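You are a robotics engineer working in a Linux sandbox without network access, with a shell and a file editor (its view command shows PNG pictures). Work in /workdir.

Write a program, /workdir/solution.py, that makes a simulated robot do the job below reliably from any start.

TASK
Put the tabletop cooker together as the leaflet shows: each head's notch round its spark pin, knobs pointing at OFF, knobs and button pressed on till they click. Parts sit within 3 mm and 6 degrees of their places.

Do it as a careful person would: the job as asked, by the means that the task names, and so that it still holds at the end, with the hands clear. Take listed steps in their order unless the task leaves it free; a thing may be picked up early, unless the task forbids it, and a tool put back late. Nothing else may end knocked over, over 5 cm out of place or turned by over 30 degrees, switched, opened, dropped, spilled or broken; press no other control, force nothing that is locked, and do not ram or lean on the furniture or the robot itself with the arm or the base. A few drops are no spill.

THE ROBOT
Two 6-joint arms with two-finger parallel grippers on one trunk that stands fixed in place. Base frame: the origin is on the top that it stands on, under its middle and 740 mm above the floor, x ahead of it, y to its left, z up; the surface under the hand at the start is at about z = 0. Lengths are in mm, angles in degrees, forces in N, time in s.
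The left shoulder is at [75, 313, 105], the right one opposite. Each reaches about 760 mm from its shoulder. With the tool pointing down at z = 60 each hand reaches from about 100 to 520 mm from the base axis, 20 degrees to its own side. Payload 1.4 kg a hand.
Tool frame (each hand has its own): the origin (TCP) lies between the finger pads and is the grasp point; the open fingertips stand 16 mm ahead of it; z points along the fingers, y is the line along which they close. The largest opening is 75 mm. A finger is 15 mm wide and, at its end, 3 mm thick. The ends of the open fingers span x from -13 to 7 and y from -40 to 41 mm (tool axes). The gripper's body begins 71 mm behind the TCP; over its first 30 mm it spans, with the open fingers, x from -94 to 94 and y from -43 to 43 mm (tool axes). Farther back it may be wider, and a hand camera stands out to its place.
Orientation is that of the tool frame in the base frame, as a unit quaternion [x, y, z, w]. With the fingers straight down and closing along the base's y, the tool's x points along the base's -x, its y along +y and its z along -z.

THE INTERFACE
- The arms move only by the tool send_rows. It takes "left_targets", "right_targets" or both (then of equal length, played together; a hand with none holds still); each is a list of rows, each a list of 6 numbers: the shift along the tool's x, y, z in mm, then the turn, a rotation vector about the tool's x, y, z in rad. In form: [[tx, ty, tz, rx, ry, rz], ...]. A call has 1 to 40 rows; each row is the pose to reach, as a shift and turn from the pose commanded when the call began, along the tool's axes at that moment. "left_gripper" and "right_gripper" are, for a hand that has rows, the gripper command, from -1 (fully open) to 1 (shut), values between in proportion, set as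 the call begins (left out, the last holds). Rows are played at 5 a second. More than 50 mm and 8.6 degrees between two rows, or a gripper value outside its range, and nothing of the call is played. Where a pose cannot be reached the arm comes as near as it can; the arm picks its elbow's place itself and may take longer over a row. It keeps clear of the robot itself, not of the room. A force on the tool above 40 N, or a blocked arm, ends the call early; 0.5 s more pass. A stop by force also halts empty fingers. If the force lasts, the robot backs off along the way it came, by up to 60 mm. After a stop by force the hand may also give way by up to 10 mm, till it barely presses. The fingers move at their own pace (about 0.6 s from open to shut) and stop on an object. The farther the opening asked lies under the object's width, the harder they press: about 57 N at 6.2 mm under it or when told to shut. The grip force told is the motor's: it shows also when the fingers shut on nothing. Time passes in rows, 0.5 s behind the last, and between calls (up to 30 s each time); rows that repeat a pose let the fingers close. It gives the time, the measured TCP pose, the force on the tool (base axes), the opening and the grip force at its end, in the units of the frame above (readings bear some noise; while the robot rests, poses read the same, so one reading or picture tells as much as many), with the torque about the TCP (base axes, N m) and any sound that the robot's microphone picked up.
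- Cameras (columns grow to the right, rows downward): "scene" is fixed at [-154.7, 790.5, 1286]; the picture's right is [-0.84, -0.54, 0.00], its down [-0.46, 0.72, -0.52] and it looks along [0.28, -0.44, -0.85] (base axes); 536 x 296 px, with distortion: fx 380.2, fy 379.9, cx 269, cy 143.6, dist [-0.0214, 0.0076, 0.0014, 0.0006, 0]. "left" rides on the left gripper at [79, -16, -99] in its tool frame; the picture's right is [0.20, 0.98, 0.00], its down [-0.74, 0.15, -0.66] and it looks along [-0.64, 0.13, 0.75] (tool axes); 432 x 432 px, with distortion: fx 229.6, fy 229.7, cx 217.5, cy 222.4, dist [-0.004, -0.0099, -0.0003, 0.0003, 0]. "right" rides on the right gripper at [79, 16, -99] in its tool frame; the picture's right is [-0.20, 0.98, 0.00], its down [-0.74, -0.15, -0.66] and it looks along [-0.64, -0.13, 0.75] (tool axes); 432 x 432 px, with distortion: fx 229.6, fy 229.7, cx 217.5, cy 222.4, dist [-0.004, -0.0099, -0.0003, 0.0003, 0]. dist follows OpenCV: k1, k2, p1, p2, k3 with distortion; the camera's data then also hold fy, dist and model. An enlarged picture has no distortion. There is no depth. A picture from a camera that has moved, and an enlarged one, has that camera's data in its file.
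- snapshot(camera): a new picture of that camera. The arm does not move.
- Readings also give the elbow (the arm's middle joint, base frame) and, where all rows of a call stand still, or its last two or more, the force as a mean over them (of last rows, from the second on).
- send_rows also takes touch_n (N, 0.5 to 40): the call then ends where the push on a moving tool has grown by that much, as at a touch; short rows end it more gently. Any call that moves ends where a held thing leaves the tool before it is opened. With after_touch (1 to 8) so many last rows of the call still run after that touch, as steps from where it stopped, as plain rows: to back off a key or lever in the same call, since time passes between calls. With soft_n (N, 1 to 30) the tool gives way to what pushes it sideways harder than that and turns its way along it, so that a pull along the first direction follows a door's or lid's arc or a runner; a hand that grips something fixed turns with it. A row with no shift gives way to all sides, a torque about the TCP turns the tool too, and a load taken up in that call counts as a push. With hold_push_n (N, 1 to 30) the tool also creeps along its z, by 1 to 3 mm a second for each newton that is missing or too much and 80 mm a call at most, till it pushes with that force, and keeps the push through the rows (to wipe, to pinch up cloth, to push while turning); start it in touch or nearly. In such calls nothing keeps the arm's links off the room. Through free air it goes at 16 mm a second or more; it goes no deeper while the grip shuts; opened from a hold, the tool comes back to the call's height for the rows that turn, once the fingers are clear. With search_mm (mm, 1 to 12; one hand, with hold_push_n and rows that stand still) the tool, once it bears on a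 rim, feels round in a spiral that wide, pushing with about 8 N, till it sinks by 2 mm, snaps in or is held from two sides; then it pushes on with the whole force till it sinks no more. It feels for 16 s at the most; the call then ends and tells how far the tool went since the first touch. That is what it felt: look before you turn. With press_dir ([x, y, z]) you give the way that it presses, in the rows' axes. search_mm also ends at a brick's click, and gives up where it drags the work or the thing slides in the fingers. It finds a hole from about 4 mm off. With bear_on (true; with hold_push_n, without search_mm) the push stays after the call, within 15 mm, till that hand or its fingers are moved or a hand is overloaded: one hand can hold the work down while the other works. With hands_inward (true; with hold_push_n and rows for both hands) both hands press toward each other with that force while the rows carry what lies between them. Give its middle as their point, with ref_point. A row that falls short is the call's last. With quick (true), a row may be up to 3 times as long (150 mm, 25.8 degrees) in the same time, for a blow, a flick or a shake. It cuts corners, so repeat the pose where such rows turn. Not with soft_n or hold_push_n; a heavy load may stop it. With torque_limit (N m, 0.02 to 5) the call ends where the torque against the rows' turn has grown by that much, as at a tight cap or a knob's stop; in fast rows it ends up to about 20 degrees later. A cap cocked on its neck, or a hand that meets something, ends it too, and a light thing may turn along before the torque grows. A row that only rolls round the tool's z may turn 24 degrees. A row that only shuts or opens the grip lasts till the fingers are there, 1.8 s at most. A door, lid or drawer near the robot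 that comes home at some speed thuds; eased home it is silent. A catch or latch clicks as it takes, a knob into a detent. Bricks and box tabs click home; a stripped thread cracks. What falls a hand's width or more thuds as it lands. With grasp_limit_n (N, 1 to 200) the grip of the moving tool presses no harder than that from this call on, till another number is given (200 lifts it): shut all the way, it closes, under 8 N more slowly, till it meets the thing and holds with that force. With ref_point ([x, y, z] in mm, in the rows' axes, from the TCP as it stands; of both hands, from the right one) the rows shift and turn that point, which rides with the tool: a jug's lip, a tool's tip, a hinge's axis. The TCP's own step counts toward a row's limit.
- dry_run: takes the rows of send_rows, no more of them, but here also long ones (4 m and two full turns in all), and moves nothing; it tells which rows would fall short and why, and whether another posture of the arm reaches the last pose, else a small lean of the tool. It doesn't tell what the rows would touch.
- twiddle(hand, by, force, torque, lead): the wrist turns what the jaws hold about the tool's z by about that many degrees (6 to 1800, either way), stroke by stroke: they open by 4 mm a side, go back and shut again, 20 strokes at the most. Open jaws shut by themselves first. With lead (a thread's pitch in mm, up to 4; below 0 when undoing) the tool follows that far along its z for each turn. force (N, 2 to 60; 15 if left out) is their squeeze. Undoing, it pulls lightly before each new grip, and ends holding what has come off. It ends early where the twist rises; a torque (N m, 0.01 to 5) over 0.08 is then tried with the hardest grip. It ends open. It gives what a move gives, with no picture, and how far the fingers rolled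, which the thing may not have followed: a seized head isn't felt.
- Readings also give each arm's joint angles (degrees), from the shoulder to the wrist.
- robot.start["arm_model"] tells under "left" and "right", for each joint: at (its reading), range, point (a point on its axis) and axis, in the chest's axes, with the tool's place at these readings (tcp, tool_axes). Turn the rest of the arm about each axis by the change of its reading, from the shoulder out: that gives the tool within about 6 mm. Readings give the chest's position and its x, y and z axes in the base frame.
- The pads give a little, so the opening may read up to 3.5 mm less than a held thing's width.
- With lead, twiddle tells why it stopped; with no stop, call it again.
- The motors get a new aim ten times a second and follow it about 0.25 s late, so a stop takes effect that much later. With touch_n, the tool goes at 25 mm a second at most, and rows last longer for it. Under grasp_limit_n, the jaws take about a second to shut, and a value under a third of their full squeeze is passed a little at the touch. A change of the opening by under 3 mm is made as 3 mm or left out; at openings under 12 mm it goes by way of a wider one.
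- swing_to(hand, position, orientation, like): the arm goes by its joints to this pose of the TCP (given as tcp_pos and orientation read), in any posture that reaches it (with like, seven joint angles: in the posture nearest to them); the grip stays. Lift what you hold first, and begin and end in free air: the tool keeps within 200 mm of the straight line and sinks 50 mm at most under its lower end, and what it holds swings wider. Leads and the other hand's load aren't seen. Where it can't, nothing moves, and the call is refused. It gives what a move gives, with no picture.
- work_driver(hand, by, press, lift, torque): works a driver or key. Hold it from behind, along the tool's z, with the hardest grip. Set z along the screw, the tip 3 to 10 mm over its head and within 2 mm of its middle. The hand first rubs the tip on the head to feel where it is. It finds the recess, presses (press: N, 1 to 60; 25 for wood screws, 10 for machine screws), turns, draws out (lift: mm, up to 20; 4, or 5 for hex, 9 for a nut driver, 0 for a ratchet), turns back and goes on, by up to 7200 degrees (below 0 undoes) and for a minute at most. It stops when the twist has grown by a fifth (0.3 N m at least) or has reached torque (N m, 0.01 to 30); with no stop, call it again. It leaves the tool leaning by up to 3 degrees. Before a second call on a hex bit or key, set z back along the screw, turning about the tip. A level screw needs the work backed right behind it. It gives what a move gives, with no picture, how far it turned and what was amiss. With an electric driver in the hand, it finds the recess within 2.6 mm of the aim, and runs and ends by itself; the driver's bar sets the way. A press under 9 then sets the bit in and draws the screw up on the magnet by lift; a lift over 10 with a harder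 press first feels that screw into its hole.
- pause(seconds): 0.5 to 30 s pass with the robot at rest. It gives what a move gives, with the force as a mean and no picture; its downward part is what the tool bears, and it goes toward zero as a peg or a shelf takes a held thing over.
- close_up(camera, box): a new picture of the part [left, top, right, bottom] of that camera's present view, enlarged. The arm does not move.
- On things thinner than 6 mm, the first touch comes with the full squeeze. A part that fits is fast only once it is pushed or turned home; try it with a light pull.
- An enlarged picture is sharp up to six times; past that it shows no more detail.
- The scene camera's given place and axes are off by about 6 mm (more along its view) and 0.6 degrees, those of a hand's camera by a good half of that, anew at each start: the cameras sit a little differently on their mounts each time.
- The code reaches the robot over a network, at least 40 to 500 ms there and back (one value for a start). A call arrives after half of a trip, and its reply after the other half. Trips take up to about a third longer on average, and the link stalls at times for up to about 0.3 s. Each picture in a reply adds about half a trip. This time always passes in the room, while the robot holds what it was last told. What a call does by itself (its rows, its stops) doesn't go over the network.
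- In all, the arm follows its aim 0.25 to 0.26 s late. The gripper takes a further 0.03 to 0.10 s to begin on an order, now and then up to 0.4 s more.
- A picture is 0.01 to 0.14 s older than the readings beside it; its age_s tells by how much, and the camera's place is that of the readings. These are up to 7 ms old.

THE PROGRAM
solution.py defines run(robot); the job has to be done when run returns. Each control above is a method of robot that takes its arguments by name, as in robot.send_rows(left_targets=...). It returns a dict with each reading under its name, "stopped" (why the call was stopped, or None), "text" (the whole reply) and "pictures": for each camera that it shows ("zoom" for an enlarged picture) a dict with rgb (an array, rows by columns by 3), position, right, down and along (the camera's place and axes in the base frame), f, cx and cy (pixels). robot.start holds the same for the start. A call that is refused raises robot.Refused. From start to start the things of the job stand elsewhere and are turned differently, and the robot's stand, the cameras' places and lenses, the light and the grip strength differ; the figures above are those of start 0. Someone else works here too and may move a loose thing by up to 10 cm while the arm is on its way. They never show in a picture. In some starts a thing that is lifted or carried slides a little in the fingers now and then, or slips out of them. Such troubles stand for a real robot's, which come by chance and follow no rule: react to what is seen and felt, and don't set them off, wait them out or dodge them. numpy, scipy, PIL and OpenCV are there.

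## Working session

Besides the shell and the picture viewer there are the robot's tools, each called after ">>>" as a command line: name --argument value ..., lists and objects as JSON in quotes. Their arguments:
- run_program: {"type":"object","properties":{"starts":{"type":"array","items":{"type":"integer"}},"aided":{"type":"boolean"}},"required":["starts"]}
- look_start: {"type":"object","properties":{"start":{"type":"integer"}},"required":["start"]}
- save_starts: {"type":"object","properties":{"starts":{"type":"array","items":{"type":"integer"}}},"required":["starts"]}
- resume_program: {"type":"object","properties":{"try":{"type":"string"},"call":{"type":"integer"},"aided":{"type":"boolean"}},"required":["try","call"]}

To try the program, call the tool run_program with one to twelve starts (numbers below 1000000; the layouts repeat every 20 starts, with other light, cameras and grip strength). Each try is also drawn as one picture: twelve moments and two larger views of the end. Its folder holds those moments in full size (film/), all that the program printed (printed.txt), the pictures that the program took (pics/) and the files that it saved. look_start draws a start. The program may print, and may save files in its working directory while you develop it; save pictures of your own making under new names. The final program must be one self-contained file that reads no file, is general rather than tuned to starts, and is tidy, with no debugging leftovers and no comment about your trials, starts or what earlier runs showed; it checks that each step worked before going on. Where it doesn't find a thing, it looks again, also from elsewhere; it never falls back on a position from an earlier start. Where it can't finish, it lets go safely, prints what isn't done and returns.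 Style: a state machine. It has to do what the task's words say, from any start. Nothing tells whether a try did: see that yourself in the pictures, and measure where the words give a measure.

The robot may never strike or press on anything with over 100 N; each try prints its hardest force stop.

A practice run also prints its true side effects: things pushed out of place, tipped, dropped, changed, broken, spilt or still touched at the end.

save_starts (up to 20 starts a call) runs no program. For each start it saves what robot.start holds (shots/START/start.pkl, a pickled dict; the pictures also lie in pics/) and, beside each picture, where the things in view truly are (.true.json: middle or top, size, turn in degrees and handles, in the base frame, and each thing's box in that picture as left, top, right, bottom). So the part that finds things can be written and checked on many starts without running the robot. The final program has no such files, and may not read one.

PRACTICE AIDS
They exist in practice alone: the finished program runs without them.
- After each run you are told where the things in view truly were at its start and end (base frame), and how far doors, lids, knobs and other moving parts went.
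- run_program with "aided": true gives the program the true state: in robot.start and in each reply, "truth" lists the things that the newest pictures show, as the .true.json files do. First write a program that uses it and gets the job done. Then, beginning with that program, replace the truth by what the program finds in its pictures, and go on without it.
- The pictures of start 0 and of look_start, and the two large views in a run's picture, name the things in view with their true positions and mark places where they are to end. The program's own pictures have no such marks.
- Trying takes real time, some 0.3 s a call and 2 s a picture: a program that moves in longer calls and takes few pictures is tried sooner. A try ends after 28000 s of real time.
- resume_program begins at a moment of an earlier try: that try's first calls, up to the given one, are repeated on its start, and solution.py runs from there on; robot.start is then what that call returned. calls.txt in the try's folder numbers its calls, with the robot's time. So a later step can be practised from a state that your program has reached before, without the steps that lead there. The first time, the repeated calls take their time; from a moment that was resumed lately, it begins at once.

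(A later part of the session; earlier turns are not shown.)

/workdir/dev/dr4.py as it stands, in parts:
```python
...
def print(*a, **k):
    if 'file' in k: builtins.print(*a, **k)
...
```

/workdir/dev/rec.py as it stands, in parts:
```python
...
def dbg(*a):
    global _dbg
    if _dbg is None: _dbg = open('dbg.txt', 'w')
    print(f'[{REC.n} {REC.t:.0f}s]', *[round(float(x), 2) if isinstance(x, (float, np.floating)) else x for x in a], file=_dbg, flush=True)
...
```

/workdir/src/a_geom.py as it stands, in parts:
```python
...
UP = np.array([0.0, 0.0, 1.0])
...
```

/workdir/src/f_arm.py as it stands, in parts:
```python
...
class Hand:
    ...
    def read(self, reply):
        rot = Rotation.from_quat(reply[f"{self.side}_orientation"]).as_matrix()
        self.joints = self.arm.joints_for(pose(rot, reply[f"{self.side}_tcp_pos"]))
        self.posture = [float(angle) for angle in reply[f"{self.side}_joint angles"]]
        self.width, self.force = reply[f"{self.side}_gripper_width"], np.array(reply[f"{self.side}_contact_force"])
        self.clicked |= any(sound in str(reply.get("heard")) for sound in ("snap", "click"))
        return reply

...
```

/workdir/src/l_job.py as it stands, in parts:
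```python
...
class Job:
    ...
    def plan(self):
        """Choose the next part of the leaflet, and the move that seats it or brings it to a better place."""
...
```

```bash
cd /workdir; python3 - <<'E'
import re
for s in (41,44,47):
    L=open(f'runs/026_start{s}/dbg.txt').read().splitlines()
    states=[];plan=None;dropped=False
    for l in L:
        m=re.search(r'== (\w+)',l)
        if m:
            states.append(m.group(1))
            if m.group(1)=='CARRY':
                seating = states[-2]!='RECOVER' and plan[1]==plan[2]
                real = dropped and not seating
                if not real: dropped=True
        m=re.search(r'\] plan (.*?) \d \(.* cost (\S+) (\S+)',l)
        if m: plan=m.groups()
        if 'DROP RIGHTED' in l or 'DROP GIVEN UP' in l: dropped=False
        if 'arm stopped' in l: print(s,l.split(']')[0][1:],states[-2:],plan,'REAL' if real else 'harness')
E
grep -h "stopped" runs/026_start4?/printed.txt | cut -c1-260 | head -4
```

```text
41 123 249s ['GRASP', 'CARRY'] ('lid', '4.2', '4.2') harness
41 145 285s ['GRASP', 'CARRY'] ('lid', '4.21', '4.21') harness
41 171 326s ['GRASP', 'CARRY'] ('lid', '4.19', '4.19') harness
41 195 367s ['GRASP', 'CARRY'] ('lid', '4.18', '4.18') harness
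41 220 408s ['GRASP', 'CARRY'] ('lid', '4.21', '4.21') harness
41 303 550s ['GRASP', 'CARRY'] ('burner head', '4.66', '4.66') harness
41 363 601s ['GRASP', 'CARRY'] ('knob', '12.09', '12.09') harness
41 386 640s ['GRASP', 'CARRY'] ('spark button', '1.48', '1.48') harness
41 408 676s ['GRASP', 'CARRY'] ('flame ring', '3.73', '3.73') harness
44 115 236s ['GRASP', 'CARRY'] ('lid', '5.92', '5.92') harness
44 201 416s ['GRASP', 'CARRY'] ('lid', '4.73', '4.73') harness
44 227 476s ['GRASP', 'CARRY'] ('lid', '4.68', '4.68') harness
44 252 536s ['GRASP', 'CARRY'] ('lid', '4.7', '4.7') harness
44 278 597s ['GRASP', 'CARRY'] ('burner head', '5.81', '5.81') harness
44 396 751s ['GRASP', 'CARRY'] ('knob', 'inf', '25.4') harness
44 474 843s ['GRASP', 'CARRY'] ('spark button', '1.48', '1.48') harness
47 120 220s ['GRASP', 'CARRY'] ('lid', '6.57', '6.57') harness
47 143 259s ['GRASP', 'CARRY'] ('burner head', '5.28', '5.28') harness
47 166 296s ['GRASP', 'CARRY'] ('lid', '4.36', '4.36') harness
47 559 1125s ['GRASP', 'CARRY'] ('knob', '8.63', '8.63') harness
47 581 1163s ['GRASP', 'CARRY'] ('spark button', '1.49', '1.49') harness
47 982 2547s ['GRASP', 'CARRY'] ('flame ring', '3.88', '3.88') harness
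47 1009 2588s ['GRASP', 'CARRY'] ('flame ring', '4.65', '4.65') harness
```

View /workdir/runs/026_start41/film.png

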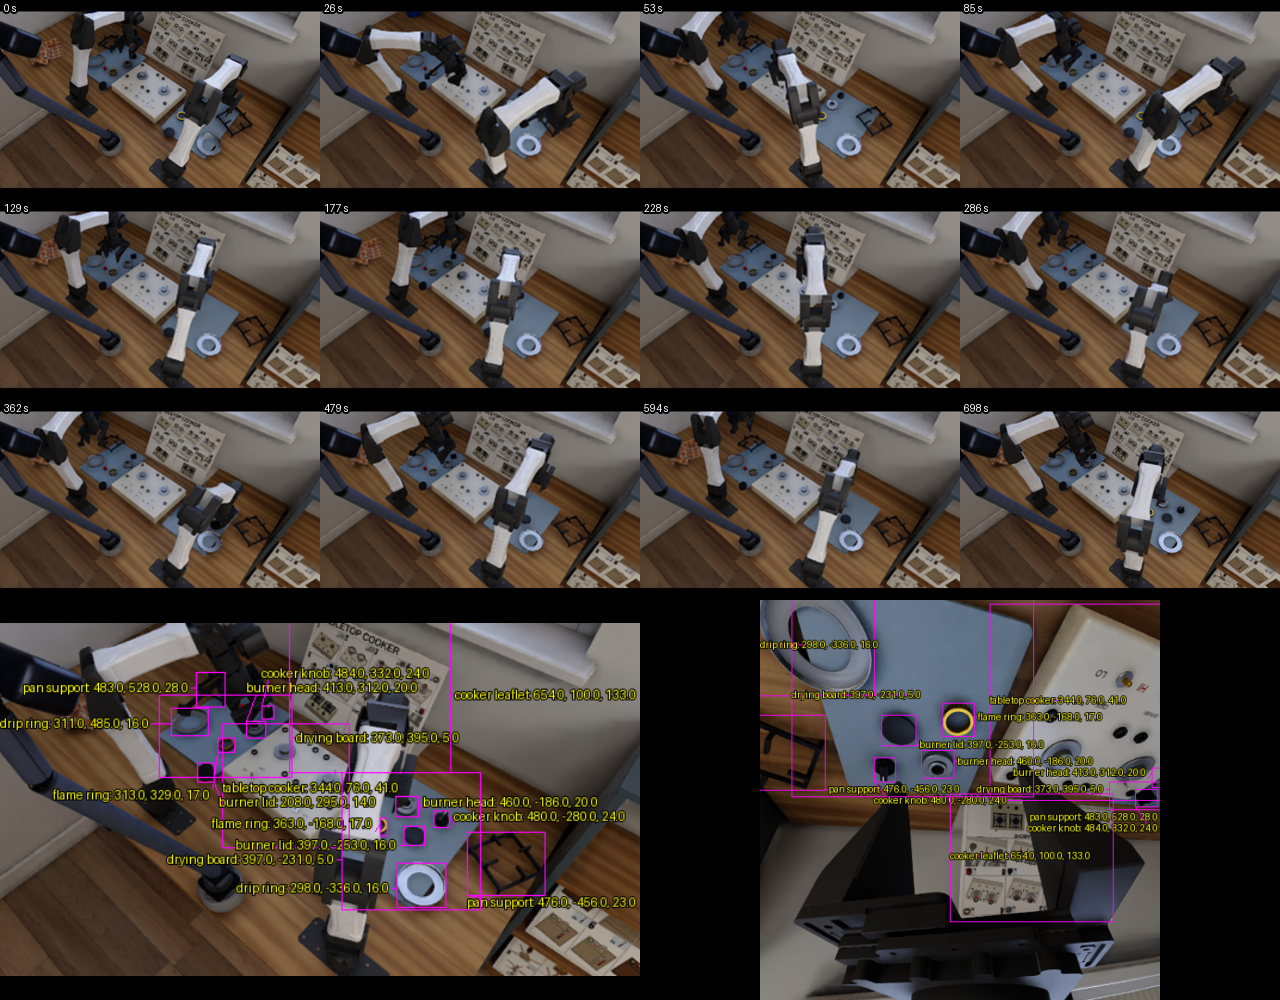

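```bash
cd /workdir; dev/mk.sh final; wc solution.py; cat src/a_geom.py src/b_solids.py src/c_models.py | grep -v '#DBG'
```

```text
 1757 11154 90368 solution.py
import collections
import contextlib
import enum
import functools
import itertools

import cv2
import numpy as np
from scipy.optimize import least_squares
from scipy.spatial import ConvexHull
from scipy.spatial.transform import Rotation

cv2.setNumThreads(1)

# ---------------------------------------------------------------- geometry
# Poses are 4 x 4 matrices in mm; angles are degrees, rotation vectors radians.

UP = np.array([0.0, 0.0, 1.0])
norm = np.linalg.norm


def pose(rot=None, at=(0, 0, 0)):
    m = np.eye(4)
    if rot is not None:
        m[:3, :3] = rot
    m[:3, 3] = at
    return m


def shift(x=0.0, y=0.0, z=0.0):
    return pose(at=(x, y, z))


def rot_of(vec):
    return cv2.Rodrigues(np.array(vec, float))[0]


def vec_of(rot):
    return Rotation.from_matrix(rot[:3, :3]).as_rotvec()


def turn(axis, degrees):
    return pose(rot_of(np.eye(3)["xyz".index(axis)] * np.radians(degrees)))


def inv(m):
    return pose(m[:3, :3].T, -m[:3, :3].T @ m[:3, 3])


def apply(m, points):
    return np.asarray(points, float) @ m[:3, :3].T + m[:3, 3]


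def unit(v):
    return v / np.maximum(norm(v, axis=-1, keepdims=True), 1e-9)


def nudge(m, step):
    """The pose m shifted by step[:3] and turned by step[3:] about its own origin (outer axes)."""
    return pose(rot_of(step[3:]) @ m[:3, :3], m[:3, 3] + step[:3])


def between(a, b):
    """The step that nudges pose a to pose b."""
    return np.r_[b[:3, 3] - a[:3, 3], vec_of(b[:3, :3] @ a[:3, :3].T)]


def yaw_of(m):
    return np.degrees(np.arctan2(m[1, 0] - m[0, 1], m[0, 0] + m[1, 1]))


def tilt_of(m):
    return np.degrees(np.arccos(np.clip(m[2, 2], -1, 1)))


def upright(m, height):
    """The pose m set level at a height."""
    return shift(*m[:2, 3], height) @ turn("z", yaw_of(m))


def wrap(degrees, period=360.0):
    return (degrees + period / 2) % period - period / 2


def spread(mm, degrees):
    """Six standard deviations of a pose; each argument is one number or one for each axis."""
    return np.r_[np.ones(3) * mm, np.radians(np.ones(3) * degrees)]


# ---------------------------------------------------------------- solids
# A solid lists points and tangents on its edges, and tells how far rays go before they meet it.


def segments(ends, pitch):
    points, tangents = [], []
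    for a, b in np.array(ends, float):
        n = max(2, int(round(norm(b - a) / pitch)))
        points.append(a + (b - a) * ((np.arange(n) + 0.5) / n)[:, None])
        tangents.append(np.tile(unit(b - a), (n, 1)))
    return np.vstack(points), np.vstack(tangents)


class Lathe:
    """A body of revolution about an upright axis; the profile lists (radius, height)."""

    def __init__(self, profile, at=(0, 0), count=48, dark=False, plain=(), notch=None, rungs=3):
        self.profile, self.at, self.dark = np.array(profile, float), np.r_[at, 0.0], dark
        self.rungs = np.linspace(0.2, 0.8, rungs)
        angle = (np.arange(count) + 0.5) * 2 * np.pi / count
        ring = np.c_[np.cos(angle), np.sin(angle), 0 * angle]
        rims = [(r, z) for i, (r, z) in enumerate(self.profile) if r > 0 and i not in plain]
        points = np.vstack([ring * r + UP * z for r, z in rims])
        keep = np.ones(len(points), bool)
        if notch:
            keep = (points[:, 0] < notch[0]) | (abs(points[:, 1]) > notch[1])
        self.points = points[keep] + self.at
        self.tangents = np.tile(np.cross(UP, ring), (len(rims), 1))[keep]
        self.walls = [(a[0], a[1], b[1]) for a, b in zip(self.profile, self.profile[1:])
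                      if a[0] == b[0] > 0 and b[1] - a[1] > 3.2]
        low, high = self.profile[:, 1].min(), self.profile[:, 1].max()
        self.middle = self.at + UP * (low + high) / 2
        self.radius = np.hypot(self.profile[:, 0].max(), (high - low) / 2)

    def edges(self, eye):
        points, tangents = [self.points], [self.tangents]
        x, y, _ = eye - self.at
        for (r, low, high), side in itertools.product(self.walls, (-1, 1)):
            angle = np.arctan2(y, x) + side * np.arccos(min(1.0, r / max(np.hypot(x, y), 1e-6)))
            foot = self.at + [r * np.cos(angle), r * np.sin(angle), 0]
            points.append(foot + np.outer(low + (high - low) * self.rungs, UP))
            tangents.append(np.tile(UP, (len(self.rungs), 1)))
        return np.vstack(points), np.vstack(tangents)

    def hit(self, eye, rays):
        o = eye - self.at
        (r0, z0), (r1, z1) = self.profile[:-1].T[:, :, None], self.profile[1:].T[:, :, None]
        dd, od, oo = (rays[:, :2] ** 2).sum(1), rays[:, :2] @ o[:2], o[:2] @ o[:2]
        dz, flat = rays[:, 2], z0 == z1
        with np.errstate(all="ignore"):
            t = (z0 - o[2]) / dz
            r = np.sqrt(oo + t * (2 * od + t * dd))
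            best = np.where(flat & ((r - r0) * (r - r1) <= 0) & (t > 0), t, np.inf)
            slope = (r1 - r0) / (z1 - z0)
            base = r0 + slope * (o[2] - z0)
            a, b, c = dd - (slope * dz) ** 2, od - base * slope * dz, oo - base ** 2
            root = np.sqrt(b * b - a * c)
            for t in ((-b - root) / a, (-b + root) / a):
                z = o[2] + t * dz
                best = np.where(((z - z0) * (z - z1) <= 0) & (t > 0) & (t < best), t, best)
        return best.min(0)


class Block:
    """A convex body, given by its corners."""

    def __init__(self, corners, pitch=4.0, dark=False):
        self.corners, self.dark = np.array(corners, float), dark
        hull = ConvexHull(self.corners)
        self.planes = np.unique(hull.equations.round(6), axis=0)
        ends = sorted({tuple(sorted(set(hull.simplices[i]) & set(hull.simplices[j])))
                       for i, near in enumerate(hull.neighbors) for j in near
                       if hull.equations[i, :3] @ hull.equations[j, :3] < 0.9999})
        self.points, self.tangents = segments(self.corners[np.array(ends)], pitch)
        self.middle = self.corners.mean(0)
        self.radius = norm(self.corners - self.middle, axis=1).max()

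    def edges(self, eye):
        return self.points, self.tangents

    def hit(self, eye, rays):
        along = self.planes[:, :3] @ rays.T
        with np.errstate(all="ignore"):
            t = -(self.planes[:, :3] @ eye + self.planes[:, 3])[:, None] / along
        enter = np.where(along < 0, t, 0).max(0)
        leave = np.where(along >= 0, t, np.inf).min(0)
        return np.where(enter < leave, enter, np.inf)


class Lines:
    """A chain of edges on another solid: the mark that tells which way a part points."""

    def __init__(self, corners):
        self.points, self.tangents = segments(list(zip(corners, corners[1:])), 1.0)
        self.dark, self.middle, self.radius = False, self.points.mean(0), 0.0

    def edges(self, eye):
        return self.points, self.tangents

    def hit(self, eye, rays):
        return np.full(len(rays), np.inf)


def box(xs, ys, zs, yaw=0.0, bevel=0.0, **style):
    corners = np.array(list(itertools.product(xs, ys, zs)), float)
    if bevel:
        inward = np.sign(corners.mean(0) - corners) * bevel
        corners = np.vstack([corners + inward * (1 - axis) for axis in np.eye(3)])
    return Block(apply(turn("z", yaw), corners), **style)


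def skin(solids):
    """Points spread over the edges of the solids."""
    points = np.vstack([solid.points for solid in solids])
    return points[np.unique((points / 2).round(), axis=0, return_index=True)[1]]


def first_hit(solids, eye, rays):
    """How far each unit ray from the eye goes before it meets one of the solids."""
    best = np.full(len(rays), np.inf)
    for solid in solids:
        to = solid.middle - eye
        near = np.flatnonzero(to @ to - (rays @ to) ** 2 < solid.radius ** 2)
        if len(near):
            best[near] = np.minimum(best[near], solid.hit(eye, rays[near]))
    return best


# ---------------------------------------------------------------- the cooker, its parts and the hand
# The cooker's origin is the middle of its top; x points to its back, the side of the spark pins and
# of OFF. A part's origin is the middle of its underside; x points along its notch or pointer.

TOP, BOARD, OPEN = 56.0, 10.0, 75.0
BURNERS, SHAFTS, STEMS = [(40, -78), (40, 78)], [(-78, -78), (-78, 78)], [(-78, 0)]
SOCKETS = [(x + dx, y + dy) for x, y in BURNERS for dx in (-58, 58) for dy in (-58, 58)]

FITTINGS = (
    [Lathe([(8.4, 0), (8.4, 4.5), (8.05, 4.85), (5.05, 4.85), (4.7, 4.5), (4.7, 0)], at, 24, dark=True)
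     for at in SOCKETS]
    + [Lathe([(30.9, 0), (30.9, 1.9), (29.9, 2.9), (14.3, 2.9), (14.3, 14.7), (13.3, 15.7), (0, 15.7)], at)
       for at in BURNERS]
    + [Lathe([(2, 2.9), (2, 23.6), (1, 24.6), (0, 24.6)], (x + 26.7, y), 8) for x, y in BURNERS]
    + [Lathe([(9, 0), (9, 0.8), (3, 0.8), (3, 11.8), (2, 12.8), (0, 12.8)], at, 24) for at in SHAFTS + STEMS])
CASING = [box((-120, 120), (-160, 160), (-TOP, 0))]
LEAFLET = [Block([(x, y, z) for y in (-207, 207) for x, z in ((5, 0), (95, 270), (220, 270), (220, 0))])]
SHELF = [box((110, 400), (-900, -610), (-TOP, 400), pitch=50)]
ARM_FOOT = [Lathe([(35, 0), (35, 150), (0, 150)]), box((-45, 50), (-130, 130), (0, 25))]
POST = [Lathe([(45, 0), (45, 300), (0, 300)])]

# A way to hold a part: the point between the pads, the level that the fingertips keep above, the
# part's width there, and the yaws by which the hold may be turned round the part.
Hold = collections.namedtuple("Hold", "point tips width yaws", defaults=[range(0, 360, 15)])

# Where an overturned part is held: the level and the width there. Let go on its edge, it falls upright from
# a tilt of up to rights degrees, and stays on its side up to stays.
Waist = collections.namedtuple("Waist", "level width rights stays")


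class Kind:
    """A kind of part. It looks the same when turned by its period; a round one has period 0.

    It sits at the level over the cooker's top. On its way down it meets a pin or a rim at each
    of the heights over its seat that entries lists. Spare holds serve to shift it, not to seat it.
    """

    def __init__(self, name, places, level, entries, period, holds, solids, waist=None, spare_holds=()):
        self.name, self.entries, self.period, self.holds, self.solids = name, entries, period, holds, solids
        self.seats = [shift(x, y, level) for x, y in places]
        self.skin = skin(solids)
        self.radius, self.height = norm(self.skin[:, :2], axis=1).max(), max(s.points[:, 2].max() for s in solids)
        self.middle, self.waist, self.spare_holds = UP * self.height / 2, waist, list(spare_holds)
        self.hover = max(entries[0] + 14, self.radius / 3)


DRIP_RING = Kind("drip ring", BURNERS, -0.9, (25.5, 3.8), 0, [Hold((0, y, 9), 4.5, 2.5) for y in (-53, 53)], [
    Lathe([(54, 0), (54, 11), (52.4, 11), (52, 3), (31, 3), (31, 0)], count=72, plain=(3, 5))])
HEAD = Kind("burner head", BURNERS, 3.6, (21.7, 12.8), 360, [Hold((0, 0, 9), 3, 56, range(0, 360, 10))], [
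    Lathe([(15, 0), (28.8, 0), (28.8, 13.3), (27.8, 14.3), (16.85, 14.3), (16.85, 19.5), (15.85, 20.5), (11.8, 20.5),
           (11.8, 13), (15, 13), (15, 0)], plain=(8, 9, 10), notch=(20, 5.7)),
    *(Lines([(27.1, 5.7, z), (21.9, 5.7, z), (21.9, -5.7, z), (27.1, -5.7, z)]) for z in (0, 14.3))],
    Waist(7, 56, 58, 94))
FLAME_RING = Kind("flame ring", BURNERS, 17.0, (7,), 0, [Hold((0, 0, 9), 3, 45)], [
    Lathe([(23.1, 0.4), (23.1, 13.7), (22.6, 14.2), (18.25, 14.2), (17.4, 13.4), (17.4, 0.7), (23.1, 0.4)], plain=(6,))],
    Waist(7, 45, 62, 98))
LID = Kind("lid", BURNERS, 24.9, (6.7,), 0, [Hold((0, 0, 9.5), 2.5, 52)], [
    Lathe([(0, 0), (16, 0), (16, 6.8), (24.25, 6.8), (25.3, 7.25), (25.75, 8.3), (25.75, 10.5), (25.3, 11.55),
           (24.25, 12), (0, 12)], count=108, dark=True)], Waist(3.4, 32, 82, 86))
SUPPORT = Kind("pan support", BURNERS, -0.8, (5.7,), 90, [Hold((x, 0, 41), 31, 6, (0, 90, 180, 270)) for x in (-40, 42)], [
    solid for yaw in (0, 90, 180, 270) for solid in (
        box((54.3, 61.7), (-61.7, 61.7), (16.5, 24), yaw, 0.8, dark=True),
        box((54.3, 61.7), (-2.85, 2.85), (16.5, 46), yaw, 0.8, dark=True),
        box((30.2, 61.7), (-2.85, 2.85), (36.4, 46), yaw, 0.8, dark=True),
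        Lathe([(0, 0), (1.9, 0), (3.8, 1.9), (3.8, 17.5), (0, 17.5)], turn("z", yaw)[:2, :2] @ [58, 58], 12, True))])
KNOB = Kind("knob", SHAFTS, 1.5, (11.5,), 360, [Hold((0, 0, 22), 14.5, 11.5, (0, 180))], [
    Lathe([(0, 0), (17.2, 0), (17.9, 0.7), (17.9, 12.4), (17.2, 13.1), (0, 13.1)], dark=True),
    box((-18.1, 18.1), (-5.9, 5.9), (12, 27.3), bevel=1.6, dark=True, pitch=1.5),
    Lines([(17, 1.3, 27.3), (3.9, 1.3, 27.3), (3.9, -1.3, 27.3), (17, -1.3, 27.3)])],
    Waist(7, 35, 50, 88), [Hold((0, 0, 19), 10, 35, (90, 270)), Hold((0, 0, 9), 2.5, 35)])
BUTTON = Kind("spark button", STEMS, 0.8, (12,), 0, [Hold((0, 0, 12), 5, 20)], [
    Lathe([(0, 0), (3.8, 0), (10, 0), (10, 16.8), (8.8, 18), (8, 18), (0, 18)], count=36, rungs=8)],
    Waist(9, 20, 38, 115))
ORDER = [DRIP_RING, HEAD, FLAME_RING, LID, SUPPORT, KNOB, BUTTON]
STEPS = [(kind, index) for kind in ORDER for index in range(len(kind.seats))]
COVERED_BY = {HEAD: FLAME_RING, FLAME_RING: LID}
RESTS_ON, PUSH_FITS = {FLAME_RING: HEAD, LID: FLAME_RING}, (KNOB, BUTTON)

FINGER = [[(5.12, 0.12, 16), (5.12, 2.92, 16), (-5.61, 0.15, 16.11), (-5.61, 1.5, 16.11)],
          [(5.38, 0.61, -11.28), (5.38, 7.65, -11.28), (-18.05, 0.1, 1.75), (-18.05, 5, 1.75)],
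          [(6.13, 3.74, -55), (6.13, 25.47, -55), (-67.12, 3.14, -55), (-67.12, 29.34, -55)]]
SLIDE_RAIL = np.array(list(itertools.product((-94, 12), (-62, 62), (-100, -67))), float)
HAND_CORNERS = np.array([(75, 0, -115), (-25, 45, -75), (-25, -45, -75)])
PALM = np.array([(x, y, z) for z, front, side in ((-71, 94, 43), (-101, 122, 50))
                 for x in np.linspace(-94, front, 11) for y in np.linspace(-side, side, 5)])


@functools.lru_cache(maxsize=None)
def fingers(width, pitch=4.0):
    sections = np.array(FINGER) + [0, width / 2, 0]
    return [Block(np.vstack(pair) * [1, side, 1], pitch, dark=True)
            for side in (1, -1) for pair in zip(sections, sections[1:])]
```

```bash
cd /workdir; cat src/d_vision.py src/e_plan.py src/g_routes.py src/h_calib.py | grep -v '#DBG'
```

```text
# ---------------------------------------------------------------- fitting models to pictures


class View:
    """A picture, the pose of its camera, and the pixels that the camera's own hand covers."""

    def __init__(self, picture, camera, own=()):
        self.picture, self.rgb, self.camera = picture, picture["rgb"], camera
        self.focal = np.array([picture["f"], picture.get("fy", picture["f"])])
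        self.centre = np.array([picture["cx"], picture["cy"]]) - 0.5
        self.dist, self.shrunken = picture.get("dist"), {}
        self.size = np.array(self.rgb.shape[1::-1])
        self.tone = cv2.GaussianBlur(self.rgb.astype(np.float32), (0, 0), 0.7)
        self.grain = max(0.5, float(np.median(norm(self.tone[2:] - self.tone[:-2], axis=2))) / 4)
        covered = np.zeros(self.rgb.shape[:2], np.uint8)
        for corners in own:
            outline = cv2.convexHull(self.project(corners).round().astype(np.int32))
            cv2.fillConvexPoly(covered, outline, 1)
        rim = 2 * int(2 + self.focal[0] / 200) + 1
        self.covered = cv2.dilate(covered, np.ones((rim, rim), np.uint8)) > 0

    def project(self, points):
        p = (np.asarray(points, float) - self.camera[:3, 3]) @ self.camera[:3, :3]
        xy = p[..., :2] / np.maximum(p[..., 2:], 1.0)
        if self.dist is not None:
            k1, k2, p1, p2 = self.dist[:4]
            x, y = xy[..., 0], xy[..., 1]
            r2 = np.minimum(x * x + y * y, 2.5)
            xy = xy * (1 + k1 * r2 + k2 * r2 * r2)[..., None] + np.stack(
                [2 * p1 * x * y + p2 * (r2 + 2 * x * x), p1 * (r2 + 2 * y * y) + 2 * p2 * x * y], -1)
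        return xy * self.focal + self.centre

    def shows(self, uv):
        inside = ((uv > 3) & (uv < self.size - 4)).all(-1)
        at = np.clip(uv, 0, self.size - 1).astype(int)
        return inside & ~self.covered[at[..., 1], at[..., 0]]

    def colours(self, uv):
        uv = np.clip(uv, -1, self.size).astype(np.float32)
        return cv2.remap(self.tone, uv[..., 0], uv[..., 1], cv2.INTER_CUBIC,
                         borderMode=cv2.BORDER_REPLICATE).reshape(uv.shape[:-1] + (3,))

    def slopes(self, shrink):
        """The gradients along columns and rows of each colour of the shrunken picture."""
        if shrink not in self.shrunken:
            small = cv2.resize(self.tone, None, fx=1 / shrink, fy=1 / shrink, interpolation=cv2.INTER_AREA)
            small = np.log(cv2.GaussianBlur(small, (0, 0), 0.9) + 15)
            free = cv2.resize(np.uint8(~self.covered), small.shape[1::-1], interpolation=cv2.INTER_NEAREST)
            free = cv2.erode(free, np.ones((3, 3), np.uint8))
            self.shrunken[shrink] = np.array([cv2.Sobel(small, -1, *order).transpose(2, 0, 1) * free / 8
                                              for order in ((1, 0), (0, 1))])
        return self.shrunken[shrink]

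    def scale(self, point):
        """Pixels to the mm at a point."""
        return self.focal[0] / max((point - self.camera[:3, 3]) @ self.camera[:3, 2], 20.0)


class Outline:
    """The edge points of a model that a view should show. Of dark solids, only the silhouette."""

    def __init__(self, view, solids, where, others=()):
        eye = apply(inv(where), view.camera[:3, 3])
        edges = [solid.edges(eye) for solid in solids]
        points, tangents = (np.vstack(part) for part in zip(*edges))
        dark = np.concatenate([np.full(len(e[0]), s.dark) for e, s in zip(edges, solids)])
        keep = view.shows(view.project(apply(where, points)))
        points, tangents, dark = points[keep], tangents[keep], dark[keep]

        reach = norm(points - eye, axis=1)
        side = unit(np.cross(points - eye, tangents))
        rays = [unit(points - eye + side * s) for s in (0.04, -0.04)]
        black = [first_hit([s for s in solids if s.dark], eye, r) for r in rays]
        light = [first_hit([s for s in solids if not s.dark], eye, r) for r in rays]
        keep = np.minimum(black, light).max(0) > reach - 0.4
        keep &= ~dark | (np.isinf(black[0]) != np.isinf(black[1]))
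        side[np.isinf(black[1])] *= -1
        for (blockers, at), aside in itertools.product(others, (-1.5, 1.5)):
            to = inv(at) @ where
            origin = apply(to, eye)
            rays = unit(apply(to, points + side * aside) - origin)
            black = first_hit([s for s in blockers if s.dark], origin, rays)
            light = first_hit([s for s in blockers if not s.dark], origin, rays)
            keep &= (np.minimum(black, light) > reach - 3) & (~dark | np.isinf(black))

        self.view, self.points, self.dark = view, points[keep], dark[keep]
        self.uv = view.project(apply(where, self.points))
        along = unit(view.project(apply(where, self.points + 0.1 * tangents[keep])) - self.uv)
        outward = view.project(apply(where, self.points + 0.1 * side[keep])) - self.uv
        self.normals = np.c_[along[:, 1], -along[:, 0]]
        self.normals *= np.sign((outward * self.normals).sum(1))[:, None]

    def crossings(self, reach, most=6):
        """For each point, where edges cross its normal within the reach, and how clear they are."""
        steps = np.arange(-int(reach + 3), int(reach + 3) + 0.1, 0.5)
        line = self.uv[:, None] + self.normals[:, None] * steps[:, None]
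        along = np.c_[-self.normals[:, 1], self.normals[:, 0]][:, None]
        profile = sum(self.view.colours(line + along * k) for k in (-2.4, -0.8, 0.8, 2.4)) / 4
        slope = profile[:, 2:] - profile[:, :-2]
        slope = np.where(self.dark[:, None], np.maximum(slope.mean(2) + slope.max(2), 0) / 2, norm(slope, axis=2) / 1.73)
        before, peak, after = slope[:, :-2], slope[:, 1:-1], slope[:, 2:]
        place = steps[2:-2] + 0.25 * (before - after) / np.minimum(before - 2 * peak + after, -1e-6)
        peak = np.where((peak > before) & (peak >= after), peak, 0)
        order = np.argsort(-peak, axis=1)[:, :most]
        peak, place = np.take_along_axis(peak, order, 1), np.take_along_axis(place, order, 1)
        faint = np.maximum(3 * self.view.grain, peak[:, :1] * np.where(self.dark, 0.3, 0.06)[:, None])
        return np.where(peak > 0, place, 0), peak ** 2 / (peak ** 2 + faint ** 2)

    def agreement(self, within=2.0, weights=None):
        """The share of the outline that lies within so many pixels of edges as it stands."""
        if len(self.uv) < 6:
            return 0.0
        place, clear = self.crossings(4)
        return np.average((clear / (1 + (place / within) ** 4)).max(1), weights=weights)

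    def evenness(self):
        """1 where edges of all directions bear out the outline; less where it owes much to one straight edge."""
        rarity = 1 / ((self.normals @ self.normals.T) ** 16).sum(1)
        return min(1.0, 1.1 * self.agreement(1.0, rarity) / (self.agreement(1.0) + 1e-6))

    def best_slide(self, reach):
        """The shift in pixels, within the reach, that lays the outline best on edges, and its score."""
        shrink = max(1.0, round(reach / 11) / 2)
        span, stride = int(np.ceil(reach / shrink)), 1 + len(self.uv) // 200
        slopes = np.pad(self.view.slopes(shrink), ((0, 0), (0, 0), (span, span + 2), (span, span + 2)))
        total, cells = 0.0, ((self.uv[::stride] + 0.5) / shrink).astype(int)
        for (u, v), (nx, ny), dark in zip(cells, self.normals[::stride].tolist(), self.dark[::stride]):
            gx, gy = slopes[..., v:v + 2 * span + 1, u:u + 2 * span + 1]
            across, along = gx * nx + gy * ny, abs(gx * ny - gy * nx).sum(0)
            across = across.sum(0) if dark else abs(across).sum(0)
            total = total + across / (abs(across) + 2 * along + (0.3 if dark else 0.09))
        v, u = np.unravel_index(total.argmax(), total.shape)
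        return np.array([u - span, v - span]) * shrink, total.max() / len(cells)


SHARP = (2.0, 1.0, 0.4)
Fit = collections.namedtuple("Fit", "pose support count doubt")


def slide(view, solids, where, reach, others=()):
    """The pose shifted across the view, by at most reach mm, to where it matches best, and its score."""
    outline = Outline(view, solids, where, others)
    if len(outline.uv) < 10:
        return where, 0.0
    scale = view.scale(apply(where, outline.points.mean(0)))
    pixels, score = outline.best_slide(reach * scale)
    return shift(*view.camera[:3, :2] @ pixels / scale) @ where, score


def fit(views, solids, start, leeway, others=(), prior=None, blur=(2.5, 1.0, 0.4)):
    """Refine a model's pose against the edges in the views.

    leeway gives the standard deviations about the prior pose. Each round scatters many guesses by
    its blur (mm), pulls each onto the nearest edges and keeps the best. The result tells the share
    of the outline that lies on edges (support), its number of points and the pose's covariance.
    """
    result = Fit(start, 0.0, 0, np.diag(leeway ** 2))
    prior, stiffness = start if prior is None else prior, np.diag(leeway ** -2.0)
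    scatter = np.random.default_rng(0).normal(size=(40, 6)) * np.linspace(0, 0.7, 40)[:, None]
    for mm in blur:
        where, rows = result.pose, []
        for view in views:
            outline = Outline(view, solids, where, others)
            if len(outline.uv) >= 6:
                scale = view.scale(apply(where, outline.points.mean(0)))
                fine = max(0.55, 0.11 * scale)
                place, clear = outline.crossings(3 * mm * scale)
                moved = [view.project(apply(nudge(where, step), outline.points)) for step in np.eye(6) * 1e-4]
                jacobian = ((moved - outline.uv) * outline.normals).sum(2).T / 1e-4
                rows.append((jacobian / fine, place / fine, clear, np.full(len(place), max(1.0, mm * scale / fine))))
        if not rows:
            return result._replace(support=0.0, count=0)
        jacobian, place, clear, coarse = (np.concatenate(part) for part in zip(*rows))
        place, clear, back = place.T.astype(np.float32), clear.T.astype(np.float32), between(where, prior)
        products = (jacobian[:, :, None] * jacobian[:, None]).reshape(-1, 36)
        reach = np.linalg.inv((coarse ** -2 @ products).reshape(6, 6) / len(coarse) + stiffness / 2)
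        steps = scatter @ np.linalg.cholesky((reach + reach.T) / 2).T
        for share in (0.6, 0.45, 0.3, 0.2, 0.12, 0.0, 0.0):
            width = np.maximum(1.2, share * coarse).astype(np.float32)
            miss = (place[:, None] - (steps @ jacobian.T).astype(np.float32)) / width
            weight = clear[:, None] / (1 + miss * miss) ** 2 / width ** 2
            hessian = (weight.sum(0) @ products).reshape(-1, 6, 6) + stiffness
            pull = (weight * place[:, None]).sum(0) @ jacobian + stiffness @ back
            steps = np.linalg.solve(hessian, pull[..., None])[..., 0]
        hits = (clear[:, None] / (1 + (miss / 1.2) ** 4)).max(0).sum(1)
        best = np.argmax(hits - (((steps - back) / leeway) ** 2).sum(1))
        result = Fit(nudge(where, steps[best]), hits[best] / len(coarse), len(coarse), np.linalg.inv(hessian[best]))
    return result


def fits_near(views, solids, guesses, reach, leeway, others=(), blur=(3.0, 2.0, 1.0, 0.4), prior=None):
    """Fits that begin within reach mm of the likeliest of the guesses, the best first."""
    starts = sorted((slide(views[0], solids, guess, reach, others) for guess in guesses), key=lambda s: -s[1])
    starts = sorted(starts[:140], key=lambda s: -s[1] - sum(slide(view, solids, s[0], 14, others)[1] for view in views[1:]))
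    fits = [fit(views, solids, start, leeway, others, prior, blur) for start, _ in starts[:max(8, len(starts) // 4)]]
    return sorted(fits, key=lambda found: -found.support * found.count / (found.count + 10))


# ---------------------------------------------------------------- the table seen from above

CELL, CORNER, CELLS = 2.0, np.array([-40.0, -600.0]), (400, 700)
GRID = np.dstack([np.moveaxis(np.indices(CELLS), 0, 2) * CELL + CORNER, np.zeros(CELLS)])


def cell_of(points):
    index = np.clip(((np.asarray(points)[..., :2] - CORNER) / CELL).round().astype(int), 0, np.array(CELLS) - 1)
    return index[..., 0], index[..., 1]


def patch(radius):
    """The x and y of the cells in a square round the origin."""
    half = int(radius / CELL)
    return np.mgrid[-half:half + 1, -half:half + 1] * CELL


def disc(radius, hole=-1.0):
    distance = np.hypot(*patch(radius))
    return ((distance <= radius) & (distance > hole)).astype(np.uint8)


def mean_over(image, mask):
    return cv2.filter2D(image.astype(np.float32), -1, (mask / mask.sum()).astype(np.float32))


def from_above(view, height):
    """The picture laid on the grid at a height, and the cells that it shows."""
    points = GRID + UP * height
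    rays, uv = unit(points - view.camera[:3, 3]), view.project(points)
    shown = view.shows(uv) & (rays @ view.camera[:3, 2] > 0.55) & (rays[..., 2] < -0.42)
    return np.maximum(view.colours(uv), 0) + 6, shown


def peaks(score, apart, least, most):
    """The best cells of a map of scores, at least so many mm apart."""
    score, found = score.astype(np.float32), []
    while len(found) < most and score.max() > least:
        found.append(np.unravel_index(score.argmax(), score.shape))
        cv2.circle(score, (int(found[-1][1]), int(found[-1][0])), int(apart / CELL), least - 1, -1)
    return found


def cooker_guesses(view):
    """Poses at which dark spots on a light ground make the pattern of the cooker's sockets."""
    colours, shown = from_above(view, TOP + 3)
    light = np.log(colours.mean(2))
    spots = np.clip(cv2.erode(light, disc(19, 16)) - mean_over(light, disc(7)), 0, 0.7)
    spots = cv2.GaussianBlur(cv2.dilate(np.where(shown, spots, 0).astype(np.float32), disc(6)), (0, 0), 1.0)
    yaws = np.arange(-30, 31, 2)
    scores = np.array([sum(np.roll(spots, -(socket / CELL).round().astype(int), (0, 1))
                           for socket in SOCKETS @ turn("z", yaw)[:2, :2].T) for yaw in yaws])
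    return [shift(*GRID[cell] + UP * TOP) @ turn("z", yaws[scores.argmax(0)[cell]])
            for cell in peaks(scores.max(0), 30, 2.85, 3)]


def heights_of(bodies, ground):
    """The ground's heights with the bodies, each given as (solids, pose), standing on it."""
    heights = ground.astype(np.float32)
    for solids, where in bodies:
        points = apply(where, skin(solids))
        (top, left), (bottom, right) = cell_of(points.min(0) - CELL), cell_of(points.max(0) + CELL)
        window = np.s_[top:bottom + 1, left:right + 1]
        eye = points.mean(0) + UP * 2e4
        rays = unit(GRID[window].reshape(-1, 3) - eye)
        depth = first_hit(solids, apply(inv(where), eye), rays @ where[:3, :3])
        heights[window] = np.maximum(heights[window], (eye[2] + depth * rays[:, 2]).reshape(heights[window].shape))
    return heights


class Terrain:
    """What stands on the table, as a map of heights."""

    def __init__(self, bodies, ground):
        self.heights = heights_of(bodies, ground)
        self.widened = functools.lru_cache(maxsize=None)(lambda margin: cv2.dilate(self.heights, disc(margin)))

    def room(self, tools, shape, margin):
        """For each tool pose, how far the shape stays above all that is within the margin sideways."""
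        tools = np.asarray(tools)
        points = shape @ tools[..., :3, :3].swapaxes(-1, -2) + tools[..., None, :3, 3]
        return (points[..., 2] - self.widened(margin)[cell_of(points)]).min(-1)


# ---------------------------------------------------------------- getting about

# Places from which the table is surveyed: bearing, reach, height and lean.
LOOKOUTS = [(-50, 170, 160, 0), (-5, 170, 160, 0), (40, 170, 160, 0), (40, 240, 220, 15), (5, 240, 220, 15),
            (-30, 240, 220, 15), (-58, 240, 220, 15), (-20, 370, 205, 20), (15, 370, 205, 20)]


@functools.lru_cache(maxsize=None)
def hand_shape(width):
    return np.vstack([skin(fingers(round(width))), PALM + 5 * UP])


def rise(hand, tool, shape, level):
    """Poses from the tool's upward till the shape is above the level or the arm can go no higher."""
    track = [tool]
    while apply(track[-1], shape)[:, 2].min() < level and len(track) < 50:
        ahead, aside, _ = turn("z", hand.arm.bearing(track[-1][:3, 3]))[:3, :3].T
        options = [nudge(track[-1], np.r_[5 * UP - back * ahead, -np.radians(lean) * aside])
                   for lean, back in ((0, 0), (0.5, 0), (1, 0), (1.5, 0), (2, 0), (1, 6), (0, 14), (-1, -4))]
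        fine = hand.slack(options) >= min(0.0, hand.slack(track[-1]) - 0.01)
        if not fine.any():
            break
        track.append(options[fine.argmax()])
    return track[:3:2] + track[5:-1:4] + track[-1:] if len(track) > 1 else track


def route(hand, goal, terrain, shape, wish):
    """Poses that take the hand up, across, and down to the goal.

    It crosses with the wished gap under the shape, or else with the widest that it can keep.
    Where the straight way is barred, it draws in toward the arm's foot.
    """
    detours = [[lookout(hand, hand.arm.bearing(end[:3, 3]) * hand.outward, *place) for end in (hand.tool, goal)]
               for place in ((300, 190, 15), (230, 190, 8), (170, 160, 0))]
    levels = range(20 if norm(between(hand.tool, goal)[:2]) < 40 else 68, 200, 8)
    for (margin, gap), via in itertools.product(((14, 12), (7, 12), (2, 3)), [[]] + detours):
        best = None
        for level in levels:
            up, down = rise(hand, hand.tool, shape, level), rise(hand, goal, shape, level)
            stops = hand.joints_for([up[-1], *via, down[-1]])
            across = [hand.tool_at(joints) for ends in zip(stops, stops[1:]) for joints in np.linspace(*ends, 30)]
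            room = terrain.room(across, shape, margin).min()
            if room > gap:
                best, gap = up[1:] + via + down[::-1], room + 2
            if room > wish:
                break
        if best:
            return best
    raise hand.failure(goal, f"no clear way for the {hand.side} hand")


def vantage(hand, terrain, point, radius, swing=0.0, lean=0.0):
    """A tool pose with a free view of the point, as near to the wished swing and lean as can be."""
    choices = np.array(list(itertools.product(range(-60, 61, 15), range(-10, 36, 5), (1, 1.2, 1.5, 1.9), (-0.45, -0.25))))
    tools = []
    for aside, ahead, far, row in choices:
        tool = pointing(hand.arm.bearing(point) + aside, ahead)
        sight = unit(np.array([0, row, 1])) * far * max(200.0, 3.1 * radius)
        tools.append(shift(*point - apply(tool @ hand.mount, sight)) @ tool)
    cost = abs(choices - [swing, lean, 1, -0.45]) @ [1 / 15, 1 / 8, 4, 8]
    cost += np.maximum(0, 35 - hand.joints_for(tools)[:, 2]) / 6
    cost[(hand.slack(tools) < 0) | (terrain.room(tools, hand_shape(OPEN), 14) < 15)] = np.inf
    return tools[cost.argmin()] if np.isfinite(cost.min()) else None


def lookout(hand, bearing, reach, height, lean):
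    """A tool pose given from the arm's foot; the bearing counts toward the arm's own side."""
    return shift(*hand.arm.base[:2]) @ turn("z", bearing * hand.outward) @ shift(reach, 0, height) @ pointing(0, lean)


# ---------------------------------------------------------------- calibration


def calibrate_mount(hand, pictures):
    """Find the camera's place on the hand from the outline of the open fingers."""
    views = [View(picture, hand.told_mount) for picture in pictures]
    sight = unit(hand.told_mount[:3, 3] - [0, 0, 10])
    found = fits_near(views, fingers(round(hand.width, 1), 2.0), [shift(*sight * depth) for depth in (-6, 0, 6)],
                      12, spread(6, 0.3))[0]
    hand.mount = inv(found.pose) @ hand.told_mount
    return found.support


def calibrate_joints(hands, sightings, cooker):
    """Set the joints' biases so that all sightings agree on one level cooker, and return its pose.

    A sighting is (hand, joint readings, the cooker's pose in the camera's frame, its covariance).
    """
    weights = [np.linalg.cholesky(np.linalg.inv(4 * doubt + np.diag(spread(0.8, 0.2) ** 2))).T for *_, doubt in sightings]

    def adopt(x):
        for hand, errors in zip(hands, x[4:].reshape(-1, 9)):
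            hand.correct(errors[:6], errors[6:])
        return nudge(cooker, np.r_[x[:3], 0, 0, np.radians(x[3])])

    def misses(x):
        place = adopt(x)
        seen = [hand.tool_at(joints) @ hand.mount @ where for hand, joints, where, _ in sightings]
        return np.concatenate([weight @ between(place, where) for weight, where in zip(weights, seen)]
                              + [x[2:3] * 3, (x[4:].reshape(-1, 9) / [0.6, 0.8, 0.6, 3, 3, 3, 3, 3.5, 2.5]).ravel()])

    rough = least_squares(misses, np.zeros(4 + 9 * len(hands)), loss="soft_l1").x
    best = least_squares(misses, rough, loss="cauchy", f_scale=3.0).x
    return adopt(best)
```

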